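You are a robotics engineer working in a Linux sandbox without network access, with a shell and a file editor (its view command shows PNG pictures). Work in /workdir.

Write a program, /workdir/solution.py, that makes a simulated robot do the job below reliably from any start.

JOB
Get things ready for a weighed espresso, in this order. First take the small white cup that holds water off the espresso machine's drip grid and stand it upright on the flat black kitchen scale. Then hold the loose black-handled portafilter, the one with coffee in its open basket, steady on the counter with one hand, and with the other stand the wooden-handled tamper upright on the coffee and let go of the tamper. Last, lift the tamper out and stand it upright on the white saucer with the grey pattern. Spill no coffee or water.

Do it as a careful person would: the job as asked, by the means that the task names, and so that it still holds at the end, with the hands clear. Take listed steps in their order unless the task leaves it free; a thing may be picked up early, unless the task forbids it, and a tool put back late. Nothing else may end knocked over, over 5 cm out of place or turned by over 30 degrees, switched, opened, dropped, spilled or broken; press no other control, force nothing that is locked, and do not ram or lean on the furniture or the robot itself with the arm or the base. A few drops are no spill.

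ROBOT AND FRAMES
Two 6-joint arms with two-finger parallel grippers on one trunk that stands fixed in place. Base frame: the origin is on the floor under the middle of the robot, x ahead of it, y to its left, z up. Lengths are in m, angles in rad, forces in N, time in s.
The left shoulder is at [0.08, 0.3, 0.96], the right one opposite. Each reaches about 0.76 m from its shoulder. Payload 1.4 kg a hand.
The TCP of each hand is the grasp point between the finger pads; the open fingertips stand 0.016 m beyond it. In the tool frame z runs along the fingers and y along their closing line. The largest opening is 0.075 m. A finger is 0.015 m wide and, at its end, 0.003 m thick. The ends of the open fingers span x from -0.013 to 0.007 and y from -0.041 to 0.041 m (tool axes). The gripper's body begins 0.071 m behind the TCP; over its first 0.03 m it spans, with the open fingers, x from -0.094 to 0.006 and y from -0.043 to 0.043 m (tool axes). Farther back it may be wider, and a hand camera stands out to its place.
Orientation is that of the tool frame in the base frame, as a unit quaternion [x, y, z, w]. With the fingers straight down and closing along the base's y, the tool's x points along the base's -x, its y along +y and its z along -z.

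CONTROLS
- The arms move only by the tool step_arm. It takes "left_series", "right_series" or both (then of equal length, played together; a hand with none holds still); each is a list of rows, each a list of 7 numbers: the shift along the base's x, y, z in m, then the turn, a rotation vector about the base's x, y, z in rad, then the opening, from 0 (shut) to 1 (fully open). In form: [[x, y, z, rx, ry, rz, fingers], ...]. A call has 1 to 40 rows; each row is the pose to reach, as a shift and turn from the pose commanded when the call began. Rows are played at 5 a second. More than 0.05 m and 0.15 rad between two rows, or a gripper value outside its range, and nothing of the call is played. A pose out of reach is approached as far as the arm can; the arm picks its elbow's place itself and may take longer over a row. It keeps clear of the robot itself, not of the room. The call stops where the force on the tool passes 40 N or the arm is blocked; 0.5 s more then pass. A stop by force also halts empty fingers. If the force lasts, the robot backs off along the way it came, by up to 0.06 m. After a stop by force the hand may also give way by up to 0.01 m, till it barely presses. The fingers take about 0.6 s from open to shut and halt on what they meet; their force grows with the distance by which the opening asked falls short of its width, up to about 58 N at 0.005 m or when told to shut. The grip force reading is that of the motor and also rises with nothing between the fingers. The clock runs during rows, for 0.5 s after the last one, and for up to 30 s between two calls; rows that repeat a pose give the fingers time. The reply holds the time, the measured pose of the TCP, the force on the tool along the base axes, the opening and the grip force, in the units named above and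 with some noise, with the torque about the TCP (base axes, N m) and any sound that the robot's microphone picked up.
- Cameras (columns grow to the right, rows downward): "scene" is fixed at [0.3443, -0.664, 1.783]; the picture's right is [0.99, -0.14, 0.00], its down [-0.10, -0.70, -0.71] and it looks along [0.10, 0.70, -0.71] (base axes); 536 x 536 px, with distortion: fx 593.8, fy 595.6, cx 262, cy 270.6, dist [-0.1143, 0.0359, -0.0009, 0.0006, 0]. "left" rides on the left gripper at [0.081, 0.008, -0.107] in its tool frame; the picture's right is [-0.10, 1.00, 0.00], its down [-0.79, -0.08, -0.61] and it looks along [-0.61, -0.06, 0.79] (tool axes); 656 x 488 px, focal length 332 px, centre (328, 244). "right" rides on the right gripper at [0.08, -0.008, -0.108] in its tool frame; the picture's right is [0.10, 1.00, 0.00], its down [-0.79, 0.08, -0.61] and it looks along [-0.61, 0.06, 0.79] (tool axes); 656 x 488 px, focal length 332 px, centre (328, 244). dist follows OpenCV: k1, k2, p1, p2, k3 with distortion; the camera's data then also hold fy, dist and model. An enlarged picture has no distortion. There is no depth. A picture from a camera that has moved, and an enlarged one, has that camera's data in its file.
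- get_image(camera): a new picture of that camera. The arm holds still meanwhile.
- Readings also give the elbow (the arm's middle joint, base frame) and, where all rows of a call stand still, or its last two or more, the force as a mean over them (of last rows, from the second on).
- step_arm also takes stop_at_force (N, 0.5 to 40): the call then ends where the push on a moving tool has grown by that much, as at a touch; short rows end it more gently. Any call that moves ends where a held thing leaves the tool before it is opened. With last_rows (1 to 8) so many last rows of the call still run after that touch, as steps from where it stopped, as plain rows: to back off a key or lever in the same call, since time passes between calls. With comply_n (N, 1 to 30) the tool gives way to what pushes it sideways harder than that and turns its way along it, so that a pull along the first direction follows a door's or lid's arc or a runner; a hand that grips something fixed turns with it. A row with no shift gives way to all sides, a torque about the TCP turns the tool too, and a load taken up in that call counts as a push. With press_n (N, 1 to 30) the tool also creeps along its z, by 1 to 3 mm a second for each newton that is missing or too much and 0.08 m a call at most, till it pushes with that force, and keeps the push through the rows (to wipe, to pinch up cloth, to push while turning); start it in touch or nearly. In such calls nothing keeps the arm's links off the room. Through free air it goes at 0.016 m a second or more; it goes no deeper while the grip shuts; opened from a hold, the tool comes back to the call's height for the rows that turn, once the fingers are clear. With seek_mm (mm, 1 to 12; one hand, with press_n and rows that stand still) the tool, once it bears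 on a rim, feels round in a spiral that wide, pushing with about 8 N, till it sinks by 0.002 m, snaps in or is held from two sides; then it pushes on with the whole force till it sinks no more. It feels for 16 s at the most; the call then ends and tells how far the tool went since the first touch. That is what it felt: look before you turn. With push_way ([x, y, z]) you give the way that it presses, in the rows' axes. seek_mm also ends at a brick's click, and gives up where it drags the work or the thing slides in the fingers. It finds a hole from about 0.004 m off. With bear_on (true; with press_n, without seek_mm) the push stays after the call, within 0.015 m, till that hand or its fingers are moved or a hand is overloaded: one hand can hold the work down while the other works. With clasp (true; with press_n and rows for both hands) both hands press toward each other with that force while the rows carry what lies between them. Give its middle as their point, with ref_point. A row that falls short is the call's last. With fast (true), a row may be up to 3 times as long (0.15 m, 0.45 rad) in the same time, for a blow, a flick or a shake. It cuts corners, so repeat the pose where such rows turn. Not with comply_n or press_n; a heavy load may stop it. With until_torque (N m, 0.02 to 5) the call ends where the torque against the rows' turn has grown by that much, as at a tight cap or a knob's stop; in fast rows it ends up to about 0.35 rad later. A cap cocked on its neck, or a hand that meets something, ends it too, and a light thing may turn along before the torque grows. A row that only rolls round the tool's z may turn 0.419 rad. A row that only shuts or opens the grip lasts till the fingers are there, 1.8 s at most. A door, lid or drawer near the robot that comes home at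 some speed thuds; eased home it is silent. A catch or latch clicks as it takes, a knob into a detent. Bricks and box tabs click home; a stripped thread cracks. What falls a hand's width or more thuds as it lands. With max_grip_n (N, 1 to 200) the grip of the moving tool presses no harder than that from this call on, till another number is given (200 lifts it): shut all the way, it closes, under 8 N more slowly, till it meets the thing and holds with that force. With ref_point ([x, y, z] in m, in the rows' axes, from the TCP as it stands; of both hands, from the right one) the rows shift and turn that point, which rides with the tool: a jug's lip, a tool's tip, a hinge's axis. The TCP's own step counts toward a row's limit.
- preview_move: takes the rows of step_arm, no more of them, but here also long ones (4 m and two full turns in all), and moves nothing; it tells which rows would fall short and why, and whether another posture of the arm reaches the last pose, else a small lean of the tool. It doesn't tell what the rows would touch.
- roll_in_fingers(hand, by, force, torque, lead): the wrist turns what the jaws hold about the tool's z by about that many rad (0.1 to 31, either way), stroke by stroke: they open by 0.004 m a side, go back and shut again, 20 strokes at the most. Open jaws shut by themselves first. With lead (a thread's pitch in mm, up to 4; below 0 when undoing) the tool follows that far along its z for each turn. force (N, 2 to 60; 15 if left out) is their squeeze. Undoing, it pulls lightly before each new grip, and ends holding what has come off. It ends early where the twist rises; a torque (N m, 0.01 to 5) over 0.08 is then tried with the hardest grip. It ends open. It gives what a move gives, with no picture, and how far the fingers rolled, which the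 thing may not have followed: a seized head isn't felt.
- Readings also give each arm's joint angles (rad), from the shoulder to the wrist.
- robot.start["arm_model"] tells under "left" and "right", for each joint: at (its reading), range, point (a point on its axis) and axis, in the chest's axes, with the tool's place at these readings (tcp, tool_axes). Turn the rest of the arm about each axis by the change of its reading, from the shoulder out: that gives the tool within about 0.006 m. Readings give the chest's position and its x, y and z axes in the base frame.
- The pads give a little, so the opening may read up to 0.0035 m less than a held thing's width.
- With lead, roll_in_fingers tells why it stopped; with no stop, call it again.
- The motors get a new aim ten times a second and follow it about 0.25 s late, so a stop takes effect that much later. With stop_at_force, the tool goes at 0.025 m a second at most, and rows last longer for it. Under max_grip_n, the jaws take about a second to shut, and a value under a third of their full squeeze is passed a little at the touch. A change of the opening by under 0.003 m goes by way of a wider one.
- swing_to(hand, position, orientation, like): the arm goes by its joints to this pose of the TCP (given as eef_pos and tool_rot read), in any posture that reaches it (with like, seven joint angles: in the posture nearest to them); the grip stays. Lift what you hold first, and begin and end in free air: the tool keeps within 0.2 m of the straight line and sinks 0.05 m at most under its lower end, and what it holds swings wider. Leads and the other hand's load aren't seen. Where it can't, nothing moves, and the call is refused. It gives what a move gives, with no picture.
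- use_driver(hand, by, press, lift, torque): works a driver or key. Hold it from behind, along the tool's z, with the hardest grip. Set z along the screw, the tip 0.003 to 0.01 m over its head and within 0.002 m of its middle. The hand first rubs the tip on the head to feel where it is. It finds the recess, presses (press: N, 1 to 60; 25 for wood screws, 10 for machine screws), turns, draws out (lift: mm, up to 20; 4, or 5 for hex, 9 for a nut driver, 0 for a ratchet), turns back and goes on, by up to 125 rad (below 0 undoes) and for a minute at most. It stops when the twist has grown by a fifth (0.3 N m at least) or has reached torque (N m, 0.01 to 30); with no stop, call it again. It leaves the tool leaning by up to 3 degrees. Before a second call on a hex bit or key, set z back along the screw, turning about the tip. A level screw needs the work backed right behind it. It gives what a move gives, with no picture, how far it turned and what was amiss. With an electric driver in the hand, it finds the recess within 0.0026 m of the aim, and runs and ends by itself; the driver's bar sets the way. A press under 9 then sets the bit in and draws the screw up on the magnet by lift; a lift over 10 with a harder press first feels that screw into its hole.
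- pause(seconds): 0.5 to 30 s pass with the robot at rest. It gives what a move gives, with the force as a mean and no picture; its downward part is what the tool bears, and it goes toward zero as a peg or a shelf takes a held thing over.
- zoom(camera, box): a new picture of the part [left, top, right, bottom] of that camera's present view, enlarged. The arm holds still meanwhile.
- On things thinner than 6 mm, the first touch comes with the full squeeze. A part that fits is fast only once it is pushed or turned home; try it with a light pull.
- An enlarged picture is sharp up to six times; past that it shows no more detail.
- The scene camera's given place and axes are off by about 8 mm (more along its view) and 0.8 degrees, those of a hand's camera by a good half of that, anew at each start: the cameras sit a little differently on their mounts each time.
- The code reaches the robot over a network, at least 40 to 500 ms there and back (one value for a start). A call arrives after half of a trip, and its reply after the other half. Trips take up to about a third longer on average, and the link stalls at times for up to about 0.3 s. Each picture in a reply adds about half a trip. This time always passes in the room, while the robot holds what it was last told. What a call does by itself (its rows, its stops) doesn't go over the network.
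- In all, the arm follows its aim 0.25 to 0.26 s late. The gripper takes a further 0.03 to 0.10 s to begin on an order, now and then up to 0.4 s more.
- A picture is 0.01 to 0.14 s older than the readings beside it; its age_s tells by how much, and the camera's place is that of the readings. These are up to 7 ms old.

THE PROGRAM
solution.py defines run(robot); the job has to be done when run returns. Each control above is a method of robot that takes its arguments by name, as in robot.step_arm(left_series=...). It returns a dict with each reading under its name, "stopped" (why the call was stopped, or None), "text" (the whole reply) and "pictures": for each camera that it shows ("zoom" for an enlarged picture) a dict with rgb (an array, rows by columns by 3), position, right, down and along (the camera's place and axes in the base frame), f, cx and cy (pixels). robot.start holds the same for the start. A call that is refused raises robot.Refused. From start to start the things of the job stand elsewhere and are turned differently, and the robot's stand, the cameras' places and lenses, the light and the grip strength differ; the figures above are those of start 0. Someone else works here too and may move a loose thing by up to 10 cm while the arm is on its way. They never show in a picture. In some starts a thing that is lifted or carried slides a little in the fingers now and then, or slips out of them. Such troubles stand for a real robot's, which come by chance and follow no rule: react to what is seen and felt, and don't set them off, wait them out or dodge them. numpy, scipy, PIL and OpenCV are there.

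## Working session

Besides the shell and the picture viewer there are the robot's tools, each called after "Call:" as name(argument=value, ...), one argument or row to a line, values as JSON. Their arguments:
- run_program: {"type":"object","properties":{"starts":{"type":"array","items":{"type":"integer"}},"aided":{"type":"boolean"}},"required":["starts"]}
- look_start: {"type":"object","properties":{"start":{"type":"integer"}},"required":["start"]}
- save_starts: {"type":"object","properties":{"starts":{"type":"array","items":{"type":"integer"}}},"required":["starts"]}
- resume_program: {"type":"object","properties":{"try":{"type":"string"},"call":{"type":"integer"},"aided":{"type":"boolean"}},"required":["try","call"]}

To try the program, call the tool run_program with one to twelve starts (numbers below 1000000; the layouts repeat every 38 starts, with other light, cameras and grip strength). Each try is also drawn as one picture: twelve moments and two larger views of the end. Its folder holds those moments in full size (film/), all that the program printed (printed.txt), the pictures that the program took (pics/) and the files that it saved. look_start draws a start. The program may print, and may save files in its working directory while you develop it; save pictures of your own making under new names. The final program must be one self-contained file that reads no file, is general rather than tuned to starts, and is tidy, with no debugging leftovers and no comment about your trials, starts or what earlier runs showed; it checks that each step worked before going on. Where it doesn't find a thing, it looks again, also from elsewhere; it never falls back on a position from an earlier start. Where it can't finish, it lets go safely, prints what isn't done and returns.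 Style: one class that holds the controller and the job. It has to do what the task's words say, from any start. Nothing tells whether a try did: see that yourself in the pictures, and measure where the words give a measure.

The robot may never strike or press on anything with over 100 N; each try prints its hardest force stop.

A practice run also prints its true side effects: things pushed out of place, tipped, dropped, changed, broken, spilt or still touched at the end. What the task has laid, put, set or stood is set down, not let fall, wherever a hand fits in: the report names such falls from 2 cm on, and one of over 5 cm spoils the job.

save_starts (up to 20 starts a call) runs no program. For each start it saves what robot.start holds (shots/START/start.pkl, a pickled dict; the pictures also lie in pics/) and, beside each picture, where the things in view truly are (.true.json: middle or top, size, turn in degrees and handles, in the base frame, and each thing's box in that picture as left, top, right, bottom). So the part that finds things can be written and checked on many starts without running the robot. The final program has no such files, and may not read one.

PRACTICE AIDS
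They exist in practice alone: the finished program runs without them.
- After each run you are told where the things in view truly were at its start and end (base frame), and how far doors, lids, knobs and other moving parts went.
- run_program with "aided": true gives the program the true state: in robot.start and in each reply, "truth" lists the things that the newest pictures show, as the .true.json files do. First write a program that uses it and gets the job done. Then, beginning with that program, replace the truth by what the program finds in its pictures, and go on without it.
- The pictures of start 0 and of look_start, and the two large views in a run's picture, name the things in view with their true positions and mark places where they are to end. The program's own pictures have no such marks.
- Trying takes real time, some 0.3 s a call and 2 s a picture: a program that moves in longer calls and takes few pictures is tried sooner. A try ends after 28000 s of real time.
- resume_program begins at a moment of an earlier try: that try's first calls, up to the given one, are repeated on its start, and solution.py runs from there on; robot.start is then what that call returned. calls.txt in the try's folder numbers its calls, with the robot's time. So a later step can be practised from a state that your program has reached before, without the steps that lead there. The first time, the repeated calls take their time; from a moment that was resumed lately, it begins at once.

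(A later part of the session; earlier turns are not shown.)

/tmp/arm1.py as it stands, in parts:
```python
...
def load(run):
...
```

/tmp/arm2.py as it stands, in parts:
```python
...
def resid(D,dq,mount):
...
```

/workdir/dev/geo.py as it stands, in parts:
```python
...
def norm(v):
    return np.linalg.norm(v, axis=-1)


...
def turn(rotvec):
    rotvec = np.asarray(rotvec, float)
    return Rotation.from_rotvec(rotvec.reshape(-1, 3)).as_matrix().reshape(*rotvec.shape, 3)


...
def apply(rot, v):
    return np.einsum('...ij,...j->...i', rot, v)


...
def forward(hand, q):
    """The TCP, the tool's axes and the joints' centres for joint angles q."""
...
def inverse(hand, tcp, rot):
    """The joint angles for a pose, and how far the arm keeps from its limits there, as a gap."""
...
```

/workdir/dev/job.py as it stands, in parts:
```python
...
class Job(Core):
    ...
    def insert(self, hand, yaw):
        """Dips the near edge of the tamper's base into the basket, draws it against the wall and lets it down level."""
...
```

```bash
cd /workdir; cat > /tmp/arm3.py <<'E'
import sys; sys.path.insert(0,'/tmp')
from arm2 import *
run,h=sys.argv[1:3]
A=pickle.load(open(f'/tmp/arm_{run}.pkl','rb'))
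D=[d for d in A if d['h']==h and d['name']!='machine' and d['held']!='portafilter']
def f(x): return np.r_[resid(D,x[:6]+np.zeros((len(D),6)),x[6:12]),x[:6]/.04,x[6:9]/.002,x[9:12]/.008]
x=least_squares(f,np.zeros(12),loss='cauchy').x; f(x); print(np.round(x[:6]/DEG,1),np.round(x[6:9]*1e3,1),np.round(x[9:]/DEG,1))
for d in D: print(d['k'],d['name'][:4],(d['held'] or '-')[:3],'L%.2f'%norm(d['p']-d['eye']),'err',np.round(d['err']*1e3).astype(int),'off',np.round(d['off']*1e3).astype(int),'w',np.round(d['w']/DEG).astype(int),'q',np.round(d['q']/DEG).astype(int))
E
python /tmp/arm3.py 025_start38 left | sed 's/  */ /g'
```

```text
[-1.2 2.6 -2. 3.3 -0.2 -6.7] [-2.1 -0.8 2.8] [2. 1.2 0.2]
8 scal - L0.39 err [ 0 2 -1] off [-3 10 -5] w [ 3 4 -5] q [ 0 -13 82 81 90 0]
9 tamp - L0.43 err [-3 3 2] off [-3 10 -5] w [ 3 4 -5] q [ 0 -13 82 81 90 0]
10 port - L0.50 err [-4 3 1] off [-3 10 -5] w [ 3 4 -5] q [ 0 -13 82 81 90 0]
11 cup - L0.60 err [-11 1 3] off [-3 10 -5] w [ 3 4 -5] q [ 0 -13 82 81 90 0]
12 cup - L0.60 err [-11 2 3] off [-3 10 -5] w [ 3 4 -5] q [ 0 -13 82 81 90 0]
28 cup - L0.17 err [-6 10 -1] off [ 7 17 -26] w [7 4 1] q [ 6 32 90 -33 95 3]
35 cup cup L0.12 err [-4 15 2] off [ 6 18 -27] w [7 4 1] q [ 4 37 78 -26 93 4]
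36 cup cup L0.12 err [-3 15 2] off [ 6 18 -27] w [7 4 1] q [ 4 37 78 -26 93 4]
40 cup - L0.17 err [-6 11 1] off [ 7 17 -24] w [7 4 1] q [ 4 26 100 -36 94 3]
41 cup - L0.25 err [-5 13 0] off [ 3 16 -22] w [ 6 4 -2] q [ 3 26 58 29 90 5]
44 cup - L0.20 err [-4 9 -1] off [ 1 17 -23] w [ 6 4 -2] q [ 4 32 63 20 90 5]
45 cup - L0.17 err [-3 14 -3] off [ 0 18 -25] w [ 6 4 -2] q [ 3 42 48 24 91 5]
46 cup - L0.14 err [ 5 11 1] off [ -1 18 -26] w [ 6 4 -2] q [ 3 55 29 29 91 4]
57 port - L0.50 err [-4 4 2] off [-2 10 -7] w [ 3 4 -4] q [ -3 -11 73 82 86 2]
58 cup - L0.57 err [-8 1 5] off [-2 10 -7] w [ 3 4 -4] q [ -3 -11 73 82 86 2]
71 cup - L0.16 err [-5 10 -2] off [ 2 18 -25] w [ 6 4 -1] q [ 5 38 60 11 94 5]
72 cup - L0.13 err [-2 14 -3] off [ 0 18 -26] w [ 6 4 -1] q [ 4 47 48 15 94 6]
73 cup - L0.13 err [-2 14 -3] off [ 0 18 -26] w [ 6 4 -1] q [ 4 48 45 16 93 5]
74 cup cup L0.13 err [-3 14 0] off [ 1 18 -26] w [ 6 4 -1] q [ 4 44 48 17 93 5]
75 cup cup L0.13 err [-6 15 0] off [ 3 14 -16] w [ 4 0 -2] q [-16 16 96 11 42 -26]
76 cup cup L0.13 err [-8 17 -2] off [ 2 11 -10] w [ 2 -2 -2] q [-24 23 84 51 25 -71]
80 cup cup L0.13 err [-5 13 2] off [ 4 11 -10] w [ 2 -1 -2] q [-15 9 106 29 30 -54]
81 cup cup L0.13 err [-5 13 2] off [ 4 11 -10] w [ 2 -1 -2] q [-16 10 109 25 30 -53]
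82 cup - L0.18 err [-7 17 -3] off [ 3 10 -8] w [ 2 -2 -2] q [-23 11 105 41 26 -68]
84 cup - L0.25 err [4 4 5] off [ 0 11 -10] w [ 6 4 -2] q [ 3 -31 133 16 94 4]
85 cup - L0.24 err [ 1 -1 -1] off [-2 11 -8] w [ 7 7 -2] q [ 35 -1 106 46 152 66]
87 cup - L0.19 err [-1 3 0] off [ -3 11 -10] w [ 6 7 -2] q [ 29 -1 119 24 147 57]
91 cup - L0.13 err [-1 6 0] off [ -3 12 -13] w [ 6 8 -2] q [ 19 5 121 5 139 43]
93 cup - L0.13 err [-1 5 0] off [ -4 12 -13] w [ 6 7 -2] q [ 18 6 117 11 136 43]
95 cup cup L0.13 err [-1 4 2] off [ -3 12 -12] w [ 6 7 -2] q [ 20 4 116 17 138 46]
98 scal cup L0.20 err [0 1 1] off [-5 10 -6] w [ 5 8 -2] q [ 26 0 109 56 149 78]
103 cup - L0.18 err [-1 0 -4] off [-5 11 -8] w [ 5 8 -2] q [ 26 15 96 56 147 80]
104 cup - L0.18 err [-1 0 -4] off [-5 11 -8] w [ 5 8 -2] q [ 26 15 96 56 147 80]
120 tamp - L0.27 err [-1 -3 2] off [ 4 12 -11] w [ 6 2 -4] q [27 -6 95 45 91 1]
121 tamp - L0.22 err [-2 -3 2] off [ 4 12 -11] w [ 6 2 -4] q [ 27 -2 102 36 89 2]
122 tamp - L0.19 err [-2 -2 0] off [ 4 13 -12] w [ 6 1 -4] q [ 27 3 103 31 89 3]
123 tamp - L0.16 err [-1 1 1] off [ 4 13 -13] w [ 6 1 -4] q [ 27 7 103 26 89 3]
124 tamp tam L0.16 err [ 0 -1 2] off [ 4 13 -13] w [ 6 1 -4] q [27 7 96 34 89 3]
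125 tamp tam L0.16 err [1 2 1] off [ 7 12 -16] w [ 6 1 -3] q [25 9 85 32 83 -3]
126 port tam L0.22 err [0 4 2] off [ 7 12 -16] w [ 6 1 -3] q [25 9 85 32 83 -3]
127 tamp tam L0.16 err [ 0 -1 0] off [ 8 13 -18] w [ 6 0 -3] q [34 19 72 35 90 3]
128 tamp tam L0.16 err [2 2 0] off [ 8 13 -18] w [ 6 0 -3] q [34 19 75 32 90 3]
129 tamp tam L0.16 err [ 1 -1 1] off [ 8 13 -18] w [ 6 0 -3] q [34 19 76 31 90 3]
130 tamp tam L0.16 err [ 1 -1 1] off [ 8 13 -18] w [ 6 0 -3] q [34 19 76 31 90 3]
131 tamp tam L0.16 err [ 1 -1 1] off [ 8 13 -18] w [ 6 0 -3] q [34 19 76 31 90 3]
132 tamp tam L0.16 err [ 1 -1 1] off [ 8 13 -18] w [ 6 0 -3] q [34 19 76 31 90 3]
133 tamp - L0.16 err [ 0 2 -3] off [ 6 14 -18] w [ 6 1 -4] q [34 29 61 45 88 3]
134 port - L0.15 err [-1 3 -2] off [ 6 14 -18] w [ 6 1 -4] q [34 29 61 45 88 3]
135 tamp - L0.21 err [-1 0 -1] off [ 6 14 -16] w [ 6 1 -4] q [34 24 60 53 89 3]
136 tamp - L0.27 err [1 0 2] off [ 8 11 -16] w [ 5 0 -3] q [ 28 16 59 56 75 -10]
137 tamp - L0.22 err [-2 -1 0] off [ 8 12 -16] w [ 5 0 -3] q [ 29 15 73 42 76 -10]
138 tamp - L0.19 err [-3 0 -1] off [ 8 12 -17] w [ 5 0 -3] q [31 19 74 38 78 -9]
139 tamp - L0.16 err [-2 0 -2] off [ 8 13 -18] w [ 5 0 -3] q [32 23 73 35 79 -8]
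140 tamp tam L0.16 err [ 0 1 -1] off [ 8 13 -18] w [ 5 0 -3] q [32 25 61 43 79 -8]
141 tamp tam L0.16 err [-1 -2 -1] off [ 9 13 -19] w [ 6 -1 -4] q [45 32 66 35 87 -1]
142 sauc tam L0.23 err [-2 -6 -1] off [ 9 13 -19] w [ 6 -1 -4] q [45 32 66 35 87 -1]
143 tamp tam L0.16 err [-1 -5 -1] off [ 10 15 -22] w [ 6 -1 -4] q [52 50 34 48 92 4]
144 tamp tam L0.16 err [ 0 -3 -2] off [ 10 15 -21] w [ 6 -1 -4] q [52 46 45 42 91 5]
145 sauc tam L0.17 err [ 0 -4 -1] off [ 10 15 -21] w [ 6 -1 -4] q [52 46 45 42 91 5]
146 tamp tam L0.16 err [ 1 -3 0] off [ 10 14 -21] w [ 6 -1 -3] q [52 44 51 36 91 5]
147 sauc tam L0.16 err [ 0 -3 1] off [ 10 14 -21] w [ 6 -1 -3] q [52 44 51 36 91 5]
148 tamp - L0.21 err [-3 -7 0] off [ 11 13 -20] w [ 6 -1 -3] q [52 33 60 37 91 5]
149 port - L0.13 err [-1 4 -3] off [ 7 13 -18] w [ 4 -1 -4] q [ 31 37 50 51 68 -22]
150 port - L0.11 err [-3 2 -5] off [ 7 14 -18] w [ 4 -1 -4] q [ 32 41 50 49 69 -22]
151 port - L0.08 err [-3 2 -6] off [ 6 15 -19] w [ 4 -1 -4] q [ 33 47 45 48 70 -21]
152 port - L0.06 err [-2 1 -6] off [ 6 15 -20] w [ 4 -1 -4] q [ 35 51 42 47 72 -20]
159 port - L0.10 err [-2 0 -5] off [ 2 17 -19] w [ 6 2 -4] q [ 36 42 50 51 104 29]
```

```bash
cd /workdir; python /tmp/arm3.py 018_start10 left | sed 's/  */ /g'; cat /tmp/mock_all.txt | grep -A1 FAIL | cut -c1-700
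```

```text
[ 0.5 1.8 -2.2 -1.2 -1. 2.2] [ 6.8 0.1 -14.7] [ 0.1 -1.3 -0.1]
8 tamp - L0.39 err [-3 -1 4] off [13 -7 6] w [-2 -1 1] q [ 0 -14 83 80 90 0]
9 port - L0.50 err [-1 1 -1] off [13 -7 6] w [-2 -1 1] q [ 0 -14 83 80 90 0]
17 cup - L0.23 err [ 1 -4 -20] off [ 8 -9 3] w [-2 -1 -1] q [-5 28 83 -9 66 -6]
18 cup - L0.21 err [ 1 -12 -19] off [ 9 -11 3] w [-2 -1 -1] q [ 4 29 81 -8 89 -2]
21 cup - L0.17 err [ 0 -13 -20] off [ 8 -12 2] w [-2 -1 -1] q [ 4 41 72 -11 91 -1]
22 cup - L0.15 err [ 1 -14 -21] off [ 7 -12 1] w [-2 -1 -1] q [ 5 48 61 -8 91 -1]
25 cup cup L0.13 err [ 4 -9 -16] off [12 -9 6] w [-2 -2 -1] q [ -5 11 112 -20 87 -2]
26 cup cup L0.13 err [ 7 -3 -10] off [11 -2 9] w [-1 -1 -1] q [-34 -18 149 -27 56 -8]
29 cup - L0.17 err [ 1 -1 -13] off [9 2 7] w [-1 -1 -1] q [-51 -10 162 -42 35 -20]
34 cup - L0.19 err [ 0 -4 -1] off [12 4 2] w [-1 -1 1] q [-45 8 105 59 41 -75]
36 cup - L0.16 err [ 2 -3 -1] off [12 3 3] w [-1 -1 1] q [-42 10 108 51 41 -70]
37 cup - L0.16 err [ 2 -3 -1] off [12 3 3] w [-1 -1 1] q [-42 10 108 51 41 -70]
38 cup - L0.14 err [ 3 -1 -2] off [13 2 3] w [-1 -1 1] q [-38 11 110 42 43 -65]
39 cup cup L0.14 err [2 1 0] off [13 3 2] w [-1 -1 1] q [-40 10 108 50 42 -69]
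40 cup cup L0.14 err [ 1 -7 3] off [13 -8 8] w [-2 -1 0] q [ 2 -15 113 35 91 0]
41 scal cup L0.24 err [ 2 -6 0] off [13 -8 8] w [-2 -1 0] q [ 2 -15 113 35 91 0]
42 cup cup L0.14 err [ 2 -9 -1] off [13 -9 5] w [-2 -1 0] q [ 2 2 116 13 91 -1]
43 cup cup L0.14 err [ 2 -10 0] off [14 -9 5] w [-2 -1 0] q [ 3 3 119 9 91 0]
44 cup - L0.19 err [ 0 -8 -3] off [13 -9 7] w [-2 -1 0] q [ 3 -9 125 12 91 0]
55 scal - L0.38 err [-1 -1 3] off [14 -7 4] w [-2 -2 1] q [ -1 -10 83 81 91 -1]
58 port - L0.49 err [ 0 -1 -1] off [14 -7 4] w [-2 -2 1] q [ -1 -10 83 81 91 -1]
59 cup - L0.39 err [ 1 -2 -1] off [14 -7 4] w [-2 -2 1] q [ -1 -10 83 81 91 -1]
71 tamp - L0.27 err [-1 0 -1] off [ 10 -12 5] w [-3 -1 0] q [19 -2 98 39 88 -2]
72 tamp - L0.21 err [-1 1 0] off [ 10 -12 5] w [-3 -1 0] q [ 18 5 104 26 88 -3]
73 tamp - L0.18 err [-1 -2 0] off [ 10 -13 4] w [-3 -1 0] q [ 19 10 103 22 89 -2]
76 tamp tam L0.15 err [ 1 -5 0] off [ 10 -13 3] w [-3 -1 0] q [20 16 92 27 91 -2]
77 tamp tam L0.15 err [2 2 7] off [ 5 -12 0] w [-2 0 0] q [ 27 33 32 73 72 -15]
79 tamp tam L0.15 err [1 2 3] off [ 3 -13 -1] w [-2 0 0] q [ 31 43 38 59 76 -14]
80 tamp tam L0.15 err [0 2 3] off [ 3 -13 -1] w [-2 0 0] q [ 31 43 38 59 76 -14]
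81 tamp tam L0.15 err [1 4 2] off [ 3 -13 -1] w [-2 0 0] q [ 31 42 41 56 77 -14]
82 tamp tam L0.15 err [1 4 2] off [ 3 -13 0] w [-2 0 0] q [ 31 41 43 54 76 -14]
83 tamp tam L0.15 err [0 2 2] off [ 3 -13 0] w [-2 0 0] q [ 31 40 45 52 76 -14]
84 tamp tam L0.15 err [ 0 3 -1] off [ 4 -14 0] w [-2 0 0] q [ 31 40 48 50 76 -14]
85 tamp tam L0.15 err [-1 4 -3] off [ 4 -14 0] w [-2 0 0] q [ 31 38 52 45 76 -14]
86 tamp - L0.20 err [0 7 0] off [ 5 -13 1] w [-2 0 0] q [ 29 28 61 47 75 -15]
93 scal - L0.40 err [-1 2 5] off [14 -7 4] w [-2 -2 1] q [ 1 -7 74 87 94 -1]
94 tamp - L0.51 err [-2 3 1] off [14 -7 4] w [-2 -2 1] q [ 1 -7 74 87 94 -1]
95 tamp - L0.51 err [-3 4 2] off [14 -7 4] w [-2 -2 1] q [ 1 -7 74 87 94 -1]
96 port - L0.50 err [-1 3 0] off [14 -7 4] w [-2 -2 1] q [ 1 -7 74 87 94 -1]
97 cup - L0.40 err [-2 1 2] off [14 -7 4] w [-2 -2 1] q [ 1 -7 74 87 94 -1]
98 cup - L0.40 err [-2 1 2] off [14 -7 4] w [-2 -2 1] q [ 1 -7 74 87 94 -1]
11 FAIL 86s 124 calls 1046 rows
    plan cup left [0.726 0.17  1.005] 0.0113 pitch 5 | plan cup left None 0.0111 pitch 25 | hold 0.025 | hold 0.025 right 395 | plan tamper left None 0.0246 pitch 40 | plan tamper left [0.463 0.    0.905] 0.0244 pitch 40 | plan tamper right None 0.0244 pitch 55 | TROUBLE the right arm finds no clear way | plan tamper right None 0.0244 pitch 55 | TROUBLE the right arm finds no clear way | plan tamper right None 0.0244 pitch 55 | TROUBLE the right arm finds no clear way | plan tamper right None 0.0244 pitch 52 | TROUBLE the right arm finds no clear way
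--
17 FAIL 52s 85 calls 733 rows
    plan cup right [ 0.726 -0.33   1.005] 0.0141 pitch 7 | plan cup right None 0.0141 pitch 27 | hold -1.000 | turn right grip 26 to [ 0.38  -0.16   0.973] 65 shift 0.019 hold 0.025 1 | TROUBLE the right arm finds no clear way | hold -1.000 | turn right grip 26 to [ 0.38   -0.16    0.9731] 65 shift 0.019 hold 0.025 1 | TROUBLE the right arm finds no clear way | hold -1.000 | turn right grip 26 to [ 0.38   -0.16    0.9731] 65 shift 0.019 hold 0.025 1 | TROUBLE the right arm finds no clear way | hold -1.000 | turn right grip 26 to [ 0.38   -0.16    0.9732] 65 shift 0.019 hold 0.025 1 | TROUBLE the right arm finds no clear way
--
20 FAIL 52s 60 calls 545 rows
    plan cup left [0.726 0.17  1.005] 0.0113 pitch 5 | plan cup left None 0.0111 pitch 25 | hold 0.024 | hold 0.024 left 395 | plan tamper right None 0.0135 pitch 50 | TROUBLE the right arm finds no clear way | hold 0.024 | hold 0.024 left 395 | plan tamper right None 0.0135 pitch 50 | TROUBLE the right arm finds no clear way | TROUBLE the left arm finds no clear way | TROUBLE the left arm finds no clear way
--
29 FAIL 37s 86 calls 677 rows
    plan cup right [0.393 0.15  0.905] 0.0075 pitch 0 | plan cup right None 0.0189 pitch 40 | hold -0.117 | turn right grip 22 to [0.38  0.16  0.973] 89 shift 0.007 hold 0.024 1 | TROUBLE the right arm finds no clear way | hold -0.118 | turn right grip 22 to [0.38   0.16   0.9729] 89 shift 0.007 hold 0.024 1 | TROUBLE the right arm finds no clear way | hold -0.119 | turn right grip 22 to [0.38   0.16   0.9729] 89 shift 0.007 hold 0.024 1 | TROUBLE the right arm finds no clear way | hold -0.120 | turn right grip 22 to [0.38   0.16   0.9728] 89 shift 0.007 hold 0.024 1 | TROUBLE the right arm finds no clear way
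--
33 FAIL 75s 171 calls 1716 rows
    plan cup left [ 0.443 -0.15   0.905] -0.0040 pitch -7 | TROUBLE the left arm finds no clear way | plan cup left [0.408 0.    0.905] 0.0169 pitch 0 | plan cup left None 0.0171 pitch 72 | hold -1.000 | turn right grip 44 to [ 0.485 -0.08   0.973] 65 shift 0.009 hold 0.013 1 | hold 0.013 left 36 | plan tamper left [0.408 0.    0.905] 0.0219 pitch 52 | plan tamper right None 0.0219 pitch 42 | plan tamper right None 0.0242 pitch 52 | back 0 (np.float64(0.009372101691812648), 'right', np.int64(44)) | TROUBLE the right arm finds no clear way | back 0 (np.float64(0.009372101691812648), 'right', np.int64(44)) | TROUBLE the right arm finds no clear way | back 0 (np.float64(0.009372101691812648), '
```

```bash
cd /workdir; cat > /tmp/arm4.py <<'E'
import sys; sys.path.insert(0,'/tmp')
from arm2 import *
sets=[]
for run in '025_start38','025_start40','018_start10':
    A=pickle.load(open(f'/tmp/arm_{run}.pkl','rb'))
    for h in SIDE:
        D=[d for d in A if d['h']==h and d['name']!='machine' and d['held']!='portafilter']
        for d in D:
            def pts(q):
                tcp,rot,(s,e,heel,w,n,b)=forward(h,q); return np.array([e[2],w[2],(tcp+rot@np.array([-.035,0,-.12]))[2],tcp[2]])
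            d['L']=-np.array([(pts(d['q']+1e-5*e)-pts(d['q']))/1e-5 for e in np.eye(6)])
        sets.append((run,h,D))
def res(D,dq,mount,base=np.zeros(3)):
    h=D[0]['h']; q=np.array([d['q'] for d in D]); rot=np.array([d['rot'] for d in D]); tcp=np.array([d['tcp'] for d in D]); eye=np.array([d['eye'] for d in D]); P=np.array([d['p'] for d in D]); true=np.array([d['true'] for d in D])
    t0,r0,_=forward(h,q); t1,r1,_=forward(h,q+dq); R=r1@np.swapaxes(r0,1,2)@rot; T=tcp+t1-t0+base
    p=eye+mount[:3]+(P-eye)@turn(mount[3:]).T; err=T+apply(R,p)-true; ray=apply(R,p-eye); L=norm(ray); ray/=L[:,None]; al=(err*ray).sum(1)
    return np.c_[(err-al[:,None]*ray)/(.001+.004*L[:,None]),al/(.001+.012*L)].ravel(),err
for run,h,D in sets:
  if h=='left':
    q=np.array([d['q'] for d in D]); L=np.array([d['L'] for d in D]); S=np.array([d['sign'] for d in D]); W=np.array([THINGS[d['held']].weight if d['held'] else 0 for d in D])
    g=L[:,:,0]*5+L[:,:,1]*8+L[:,:,2]*8+L[:,:,3]*W[:,None]; qm=q.mean(0)
    F={'g':(g*np.array([1,1,1,1,1,1]),np.array([.01,.01,.01,.05,.05,.05])),'s':(np.tanh(g/.1),.01),'b':(S,.01),'k':(q-qm,.03),'h':(np.sin(2*q),.02),'c':(np.cos(2*q),.02)}
    for mode in '','g','s','k','gk','hc','ghc','T','gT':
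        keys=[k for k in mode if k in F]
        def f(x,full=False):
            dq=x[:6]+sum(F[k][0]*x[15+6*i:21+6*i] for i,k in enumerate(keys))
            r,e=res(D,dq,x[6:12],x[12:15])
            return e if full else np.concatenate([r,x[:6]/.04,x[6:9]/.002,x[9:12]/.008,x[12:15]/(.01 if 'T' in mode else 1e-5)]+[x[15+6*i:21+6*i]/F[k][1] for i,k in enumerate(keys)])
        s=least_squares(f,np.zeros(15+6*len(keys)),loss='soft_l1'); x=s.x; E=f(x,True)*1e3
        print(run,mode.ljust(3),'cost %.0f'%s.cost,'rms',np.round(np.sqrt((E**2).mean(0)),1),'dq',np.round(x[:6]/DEG,1),'m',np.round(x[6:9]*1e3),np.round(x[9:12]/DEG,1),np.round(x[12:15]*1e3) if 'T' in mode else '',np.round(x[15:]*1e3).astype(int))
E
python /tmp/arm4.py | sed 's/  */ /g'
```

```text
025_start38 cost 209 rms [3.7 6. 2.3] dq [-0.7 2.6 -2.5 3.9 -0. -6.8] m [-1. -1. 5.] [1.4 1.1 0.2] []
025_start38 g cost 188 rms [2.9 6. 1.6] dq [-0.7 4.3 -5.6 4.7 -0.2 -7. ] m [-2. -1. 4.] [1.3 0.8 0.1] [ 0 -3 7 1 -3 8]
025_start38 s cost 208 rms [3.8 5.9 2.3] dq [-0.7 2.5 -2.5 4. 0. -6.8] m [-1. -1. 6.] [1.5 0.8 0.1] [ 0 2 -2 4 7 2]
025_start38 k cost 82 rms [3.1 1.7 1.7] dq [-0.3 3.4 -4. 5.5 -0. -5.6] m [-0. 1. 6.] [ 0.9 0.4 -0. ] [-31 -15 2 -9 -6 24]
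025_start38 gk cost 65 rms [3. 1.8 1.6] dq [-0.3 3.1 -4.1 4.8 -0.1 -5.5] m [-2. 1. 5.] [ 0.8 0.6 -0. ] [ 0 1 0 18 13 -5 -31 -15 11 4 -4 11]
025_start38 hc cost 69 rms [2.5 1.6 1.5] dq [ 0.1 4.9 -5.1 5.1 -0.2 -5.5] m [-1. 1. 1.] [0.8 0.8 0. ] [-20 -11 -6 11 -14 25 5 1 -4 5 -2 -3]
025_start38 ghc cost 51 rms [2.2 1.6 1.2] dq [ 0.2 3.6 -3.6 4.4 -0.1 -5.6] m [-3. 0. 3.] [0.8 0.5 0. ] [ 0 3 -4 27 33 -4 -22 -15 -9 10 -7 23 3 5 -2 -2 -2 1]
025_start38 T cost 59 rms [2.6 1.5 1.7] dq [ 0.2 0.5 0. 5. -0.2 -5.6] m [-0. 0. 1.] [ 0.8 -0.4 0. ] [19. -0. -3.] []
025_start38 gT cost 46 rms [2.9 1.5 1.5] dq [ 0.2 -0.9 0. 5. -0.1 -5.5] m [-1. 1. 1.] [ 0.8 0.2 -0. ] [19. -1. -6.] [ 0 2 1 2 12 -5]
025_start40 cost 59 rms [2.4 1.9 2.7] dq [ 1.7 -0.6 1.2 -1.4 3.9 -1.3] m [ 0. 0. -1.] [ 0.2 -0.7 -0. ] []
025_start40 g cost 41 rms [2.1 1.9 1.6] dq [ 1.7 -2.3 1.6 -2.2 3.9 -1.3] m [ 2. 1. -1.] [ 0.2 0.2 -0.1] [ 0 2 1 -8 -42 1]
025_start40 s cost 58 rms [2.4 1.8 2.7] dq [ 1.7 -0.6 1.1 -1.6 4.1 -1.3] m [ 0. 0. -1.] [ 0.3 -0.6 -0. ] [ 0 -1 1 1 -4 -2]
025_start40 k cost 37 rms [2. 1.4 1.7] dq [ 1.7 -1.4 2.1 -2.2 3.3 -1. ] m [1. 2. 0.] [-0.4 -0.4 -0.1] [ 6 22 7 9 -3 -22]
025_start40 gk cost 29 rms [1.9 1.4 1.4] dq [ 1.7 -2.4 2.4 -2.5 4. -1. ] m [-0. 1. 0.] [-0.2 -0.2 -0.1] [ 0 3 -1 11 -37 8 4 7 10 13 -21 -21]
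025_start40 hc cost 32 rms [2.1 1.4 1.5] dq [ 1.5 -2. 2.3 -2. 3.7 -0.6] m [-0. 1. 1.] [-0.3 0. -0.1] [ 6 14 -3 4 -2 20 5 -1 4 0 3 -15]
025_start40 ghc cost 27 rms [1.9 1.3 1.2] dq [ 1.5 -3.1 2.3 -2. 4.1 -0.4] m [-1. 1. 2.] [-0.2 0.2 -0.1] [ 0 3 1 1 -27 5 5 9 -4 0 2 20 4 1 3 -2 10 -15]
025_start40 T cost 37 rms [1.8 1.3 2.1] dq [ 1.6 -0.1 0.9 -1.8 3.8 -1.6] m [2. 1. 2.] [-0.1 -0.6 -0.1] [-5. -2. 4.] []
025_start40 gT cost 26 rms [1.5 1.2 1.4] dq [ 1.5 -1.8 0.6 -1.8 4.1 -1.5] m [2. 2. 2.] [ 0.1 0. -0.1] [-4. -4. -1.] [ 0 2 1 5 -16 9]
018_start10 cost 151 rms [3.1 4.6 5.4] dq [-0.1 -0.4 -1. -1.6 -1.6 1.8] m [12. -0. -6.] [ 0.1 -1.4 -0.2] []
018_start10 g cost 124 rms [3.8 4.8 3.7] dq [-0.1 -5.1 1.3 -4.6 -0.9 1.7] m [10. -1. -1.] [ 0.6 1.4 -0.1] [ 0 5 1 24 -47 -5]
018_start10 s cost 142 rms [3.4 4.1 5.6] dq [-0.6 -0.3 -1.3 -2.4 -1.1 1.6] m [17. -2. -8.] [ 1. -0.7 -0. ] [ 0 0 -1 3 -38 -1]
018_start10 k cost 47 rms [2.4 1.8 2.7] dq [-0.9 -4.3 4.6 -5.5 -2.9 0.8] m [10. 1. -1.] [ 0.3 -0.8 -0.2] [ 35 21 -22 1 25 14]
018_start10 gk cost 41 rms [2.1 1.8 2.6] dq [-0.8 -6.2 5.3 -5.7 -2.4 0.8] m [ 4. 1. -0.] [ 0.5 -0.2 -0.2] [ 0 5 -2 18 18 0 36 -5 -17 3 12 15]
018_start10 hc cost 39 rms [2.6 2. 1.8] dq [-1.7 -4.5 4.1 -4.3 -1.8 -0.9] m [ 1. 2. -1.] [-0.1 -0.2 -0.1] [ 24 31 2 17 -28 2 15 10 12 -5 18 29]
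018_start10 ghc cost 35 rms [2.4 1.9 1.8] dq [-1.6 -4.8 3.7 -4.7 -1.9 -0.4] m [-1. 2. -0.] [-0. 0.1 -0.2] [ 0 1 2 11 28 0 25 29 1 14 -25 0 13 8 9 -7 14 20]
018_start10 T cost 48 rms [2. 2. 3.] dq [-0.7 0.5 -0.4 -4. -3.3 1.1] m [ 1. -1. 2.] [-0.3 -0.6 0. ] [-20. 7. 3.] []
018_start10 gT cost 33 rms [2. 1.8 2.5] dq [-0.7 -2.2 0.3 -4.3 -3.1 1.1] m [-0. -0. 3.] [-0.3 0.3 -0. ] [-18. 5. -2.] [ 0 3 0 10 21 1]
```

```bash
cd /workdir; cat > /tmp/arm5.py <<'E'
import sys; sys.path.insert(0,'/tmp')
src=open('/tmp/arm4.py').read(); exec(src[:src.index('for run,h,D in sets:\n  if')])
for run,h,D in sets:
    q=np.array([d['q'] for d in D]); L=np.array([d['L'] for d in D]); W=np.array([THINGS[d['held']].weight if d['held'] else 0 for d in D]); rot=np.array([d['rot'] for d in D])
    g=L[:,:,0]*5+L[:,:,1]*8+L[:,:,2]*8+L[:,:,3]*W[:,None]
    S=turn(-SIDE[h]*q[:,:1]*Z)
    for mode in ('base','tool','turret','base+g') if h=='left' else ('base+g',):
        def f(x,full=False):
            T=x[12:15]
            T={'base':T,'base+g':T,'tool':rot@T,'turret':S@T}[mode]
            r,e=res(D,x[:6]+('+g' in mode)*g*np.array([0,1,1,4,4,4])*x[15],x[6:12],T)
            return e if full else np.concatenate([r,x[:6]/.05,x[6:9]/.002,x[9:12]/.008,x[12:15]/.02,[x[15]/.005]])
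        s=least_squares(f,np.zeros(16),loss='soft_l1'); x=s.x; E=f(x,True)*1e3
        print(run,h,mode.ljust(6),'cost %.0f'%s.cost,'rms',np.round(np.sqrt((E**2).mean(0)),1),'dq',np.round(x[:6]/DEG,1),'m',np.round(x[6:9]*1e3),np.round(x[9:12]/DEG,1),np.round(x[12:15]*1e3),'g %.1f'%(x[15]*1e3))
    for nm,(p,R) in dict(start=(vec(.31,.3*SIDE[h],1.033),aim(0,np.pi/2)),mid=(vec(.5,.15*SIDE[h],.95),aim(-.3*SIDE[h],1.)),far=(vec(.75,.3*SIDE[h],1.04),aim(0,.1))).items():
        q0=inverse(h,p,R)[0]; print('     ',nm,np.round((forward(h,q0+x[:6])[0]-forward(h,q0)[0]+x[12:15])*1e3),end='')
    print()
E
python /tmp/arm5.py | sed 's/  */ /g'
```

```text
025_start38 left base cost 57 rms [2.6 1.5 1.8] dq [ 0.2 0.5 -0. 5.1 -0.2 -5.6] m [-0. 0. 1.] [ 0.8 -0.5 0. ] [19. -0. -3.] g 0.0
025_start38 left tool cost 206 rms [3.7 5.9 2.3] dq [-0.7 2.5 -2.4 3.7 -0. -6.8] m [-3. -1. 25.] [1.4 1.2 0.1] [ 2. 1. -20.] g 0.0
025_start38 left turret cost 177 rms [4.2 6.2 1.7] dq [ 0.7 1.3 -0.4 4.4 -0.5 -6.4] m [2. 0. 3.] [ 0.8 -0.1 -0. ] [12. 13. 3.] g 0.0
025_start38 left base+g cost 46 rms [2.7 1.5 1.5] dq [ 0.1 -0.4 -0.3 4.9 -0.2 -5.6] m [-1. 1. 2.] [ 0.8 0.1 -0. ] [18. -2. -5.] g 1.2
 start [-1. 2. 2.] mid [ 2. 7. -7.] far [ 12. 1. -17.]
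025_start38 right base+g cost 2 rms [0.5 0.8 0.8] dq [-1.1 0.2 -0.2 0.4 -4. -0.6] m [-0. -0. -0.] [ 0. -0.1 0. ] [ 2. -4. -2.] g 0.1
 start [ 1. 2. -1.] mid [ 0. -2. -3.] far [ 2. -6. -5.]
025_start40 left base cost 36 rms [1.8 1.3 2.1] dq [ 1.6 -0.1 0.9 -1.8 3.8 -1.6] m [2. 1. 2.] [-0. -0.5 -0.1] [-5. -2. 4.] g 0.0
025_start40 left tool cost 57 rms [2.3 1.9 2.6] dq [ 1.7 -0.6 1.2 -1.4 3.9 -1.1] m [-1. -0. 1.] [ 0.2 -0.8 0. ] [ 2. 2. -2.] g 0.0
025_start40 left turret cost 45 rms [2.4 2. 1.9] dq [ 1.8 0.2 0.1 -2.1 3. -1.2] m [0. 1. 1.] [-0.4 -0.1 -0.1] [-9. 3. -0.] g 0.0
025_start40 left base+g cost 26 rms [1.4 1.2 1.5] dq [ 1.5 -1.5 0.3 -1.7 4. -1.6] m [1. 2. 2.] [ 0. -0.1 -0.1] [-5. -4. -0.] g 1.6
 start [-1. 2. 4.] mid [-0. -6. 13.] far [ -6. -10. 21.]
025_start40 right base+g cost 4 rms [1.7 2.4 1.5] dq [-1.1 -0.1 0.3 2.2 -1.7 -1.2] m [ 0. -0. -0.] [-0.1 0.1 0. ] [ 6. 0. -7.] g 0.9
 start [-4. -0. -5.] mid [ -2. -8. -11.] far [ 2. -9. -18.]
018_start10 left base cost 46 rms [2. 2. 3.] dq [-0.7 0.5 -0.3 -4. -3.3 1.1] m [ 1. -1. 2.] [-0.3 -0.5 0. ] [-20. 7. 3.] g 0.0
018_start10 left tool cost 140 rms [2.6 4.6 5.7] dq [ 0.1 0. -1. -1.7 -1.4 2. ] m [ 0. -1. 4.] [ 0.1 -1.3 -0.1] [ 10. 2. -13.] g 0.0
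018_start10 left turret cost 109 rms [4. 5.2 3. ] dq [ 0.6 0.8 -3.7 -2.9 -3.8 2.1] m [ 3. 2. -3.] [-1.6 0.2 -0.4] [-23. 10. -15.] g 0.0
018_start10 left base+g cost 32 rms [1.9 1.8 2.5] dq [-0.7 -1.8 -0.4 -4.4 -2.9 1.1] m [-0. -0. 3.] [-0.1 0.4 0. ] [-18. 5. -1.] g 2.5
 start [-1. -1. 6.] mid [-2. -4. 24.] far [-17. 4. 42.]
018_start10 right base+g cost 11 rms [1.5 1.9 1.4] dq [ 1.1 0.6 -1. 1.5 2.4 -1.8] m [ 0. -0. -0.] [-0.2 -0.9 -0. ] [ 4. 1. -0.] g 0.8
 start [ 2. -2. 2.] mid [ 3. 1. -1.] far [ 5. 6. -5.]
```

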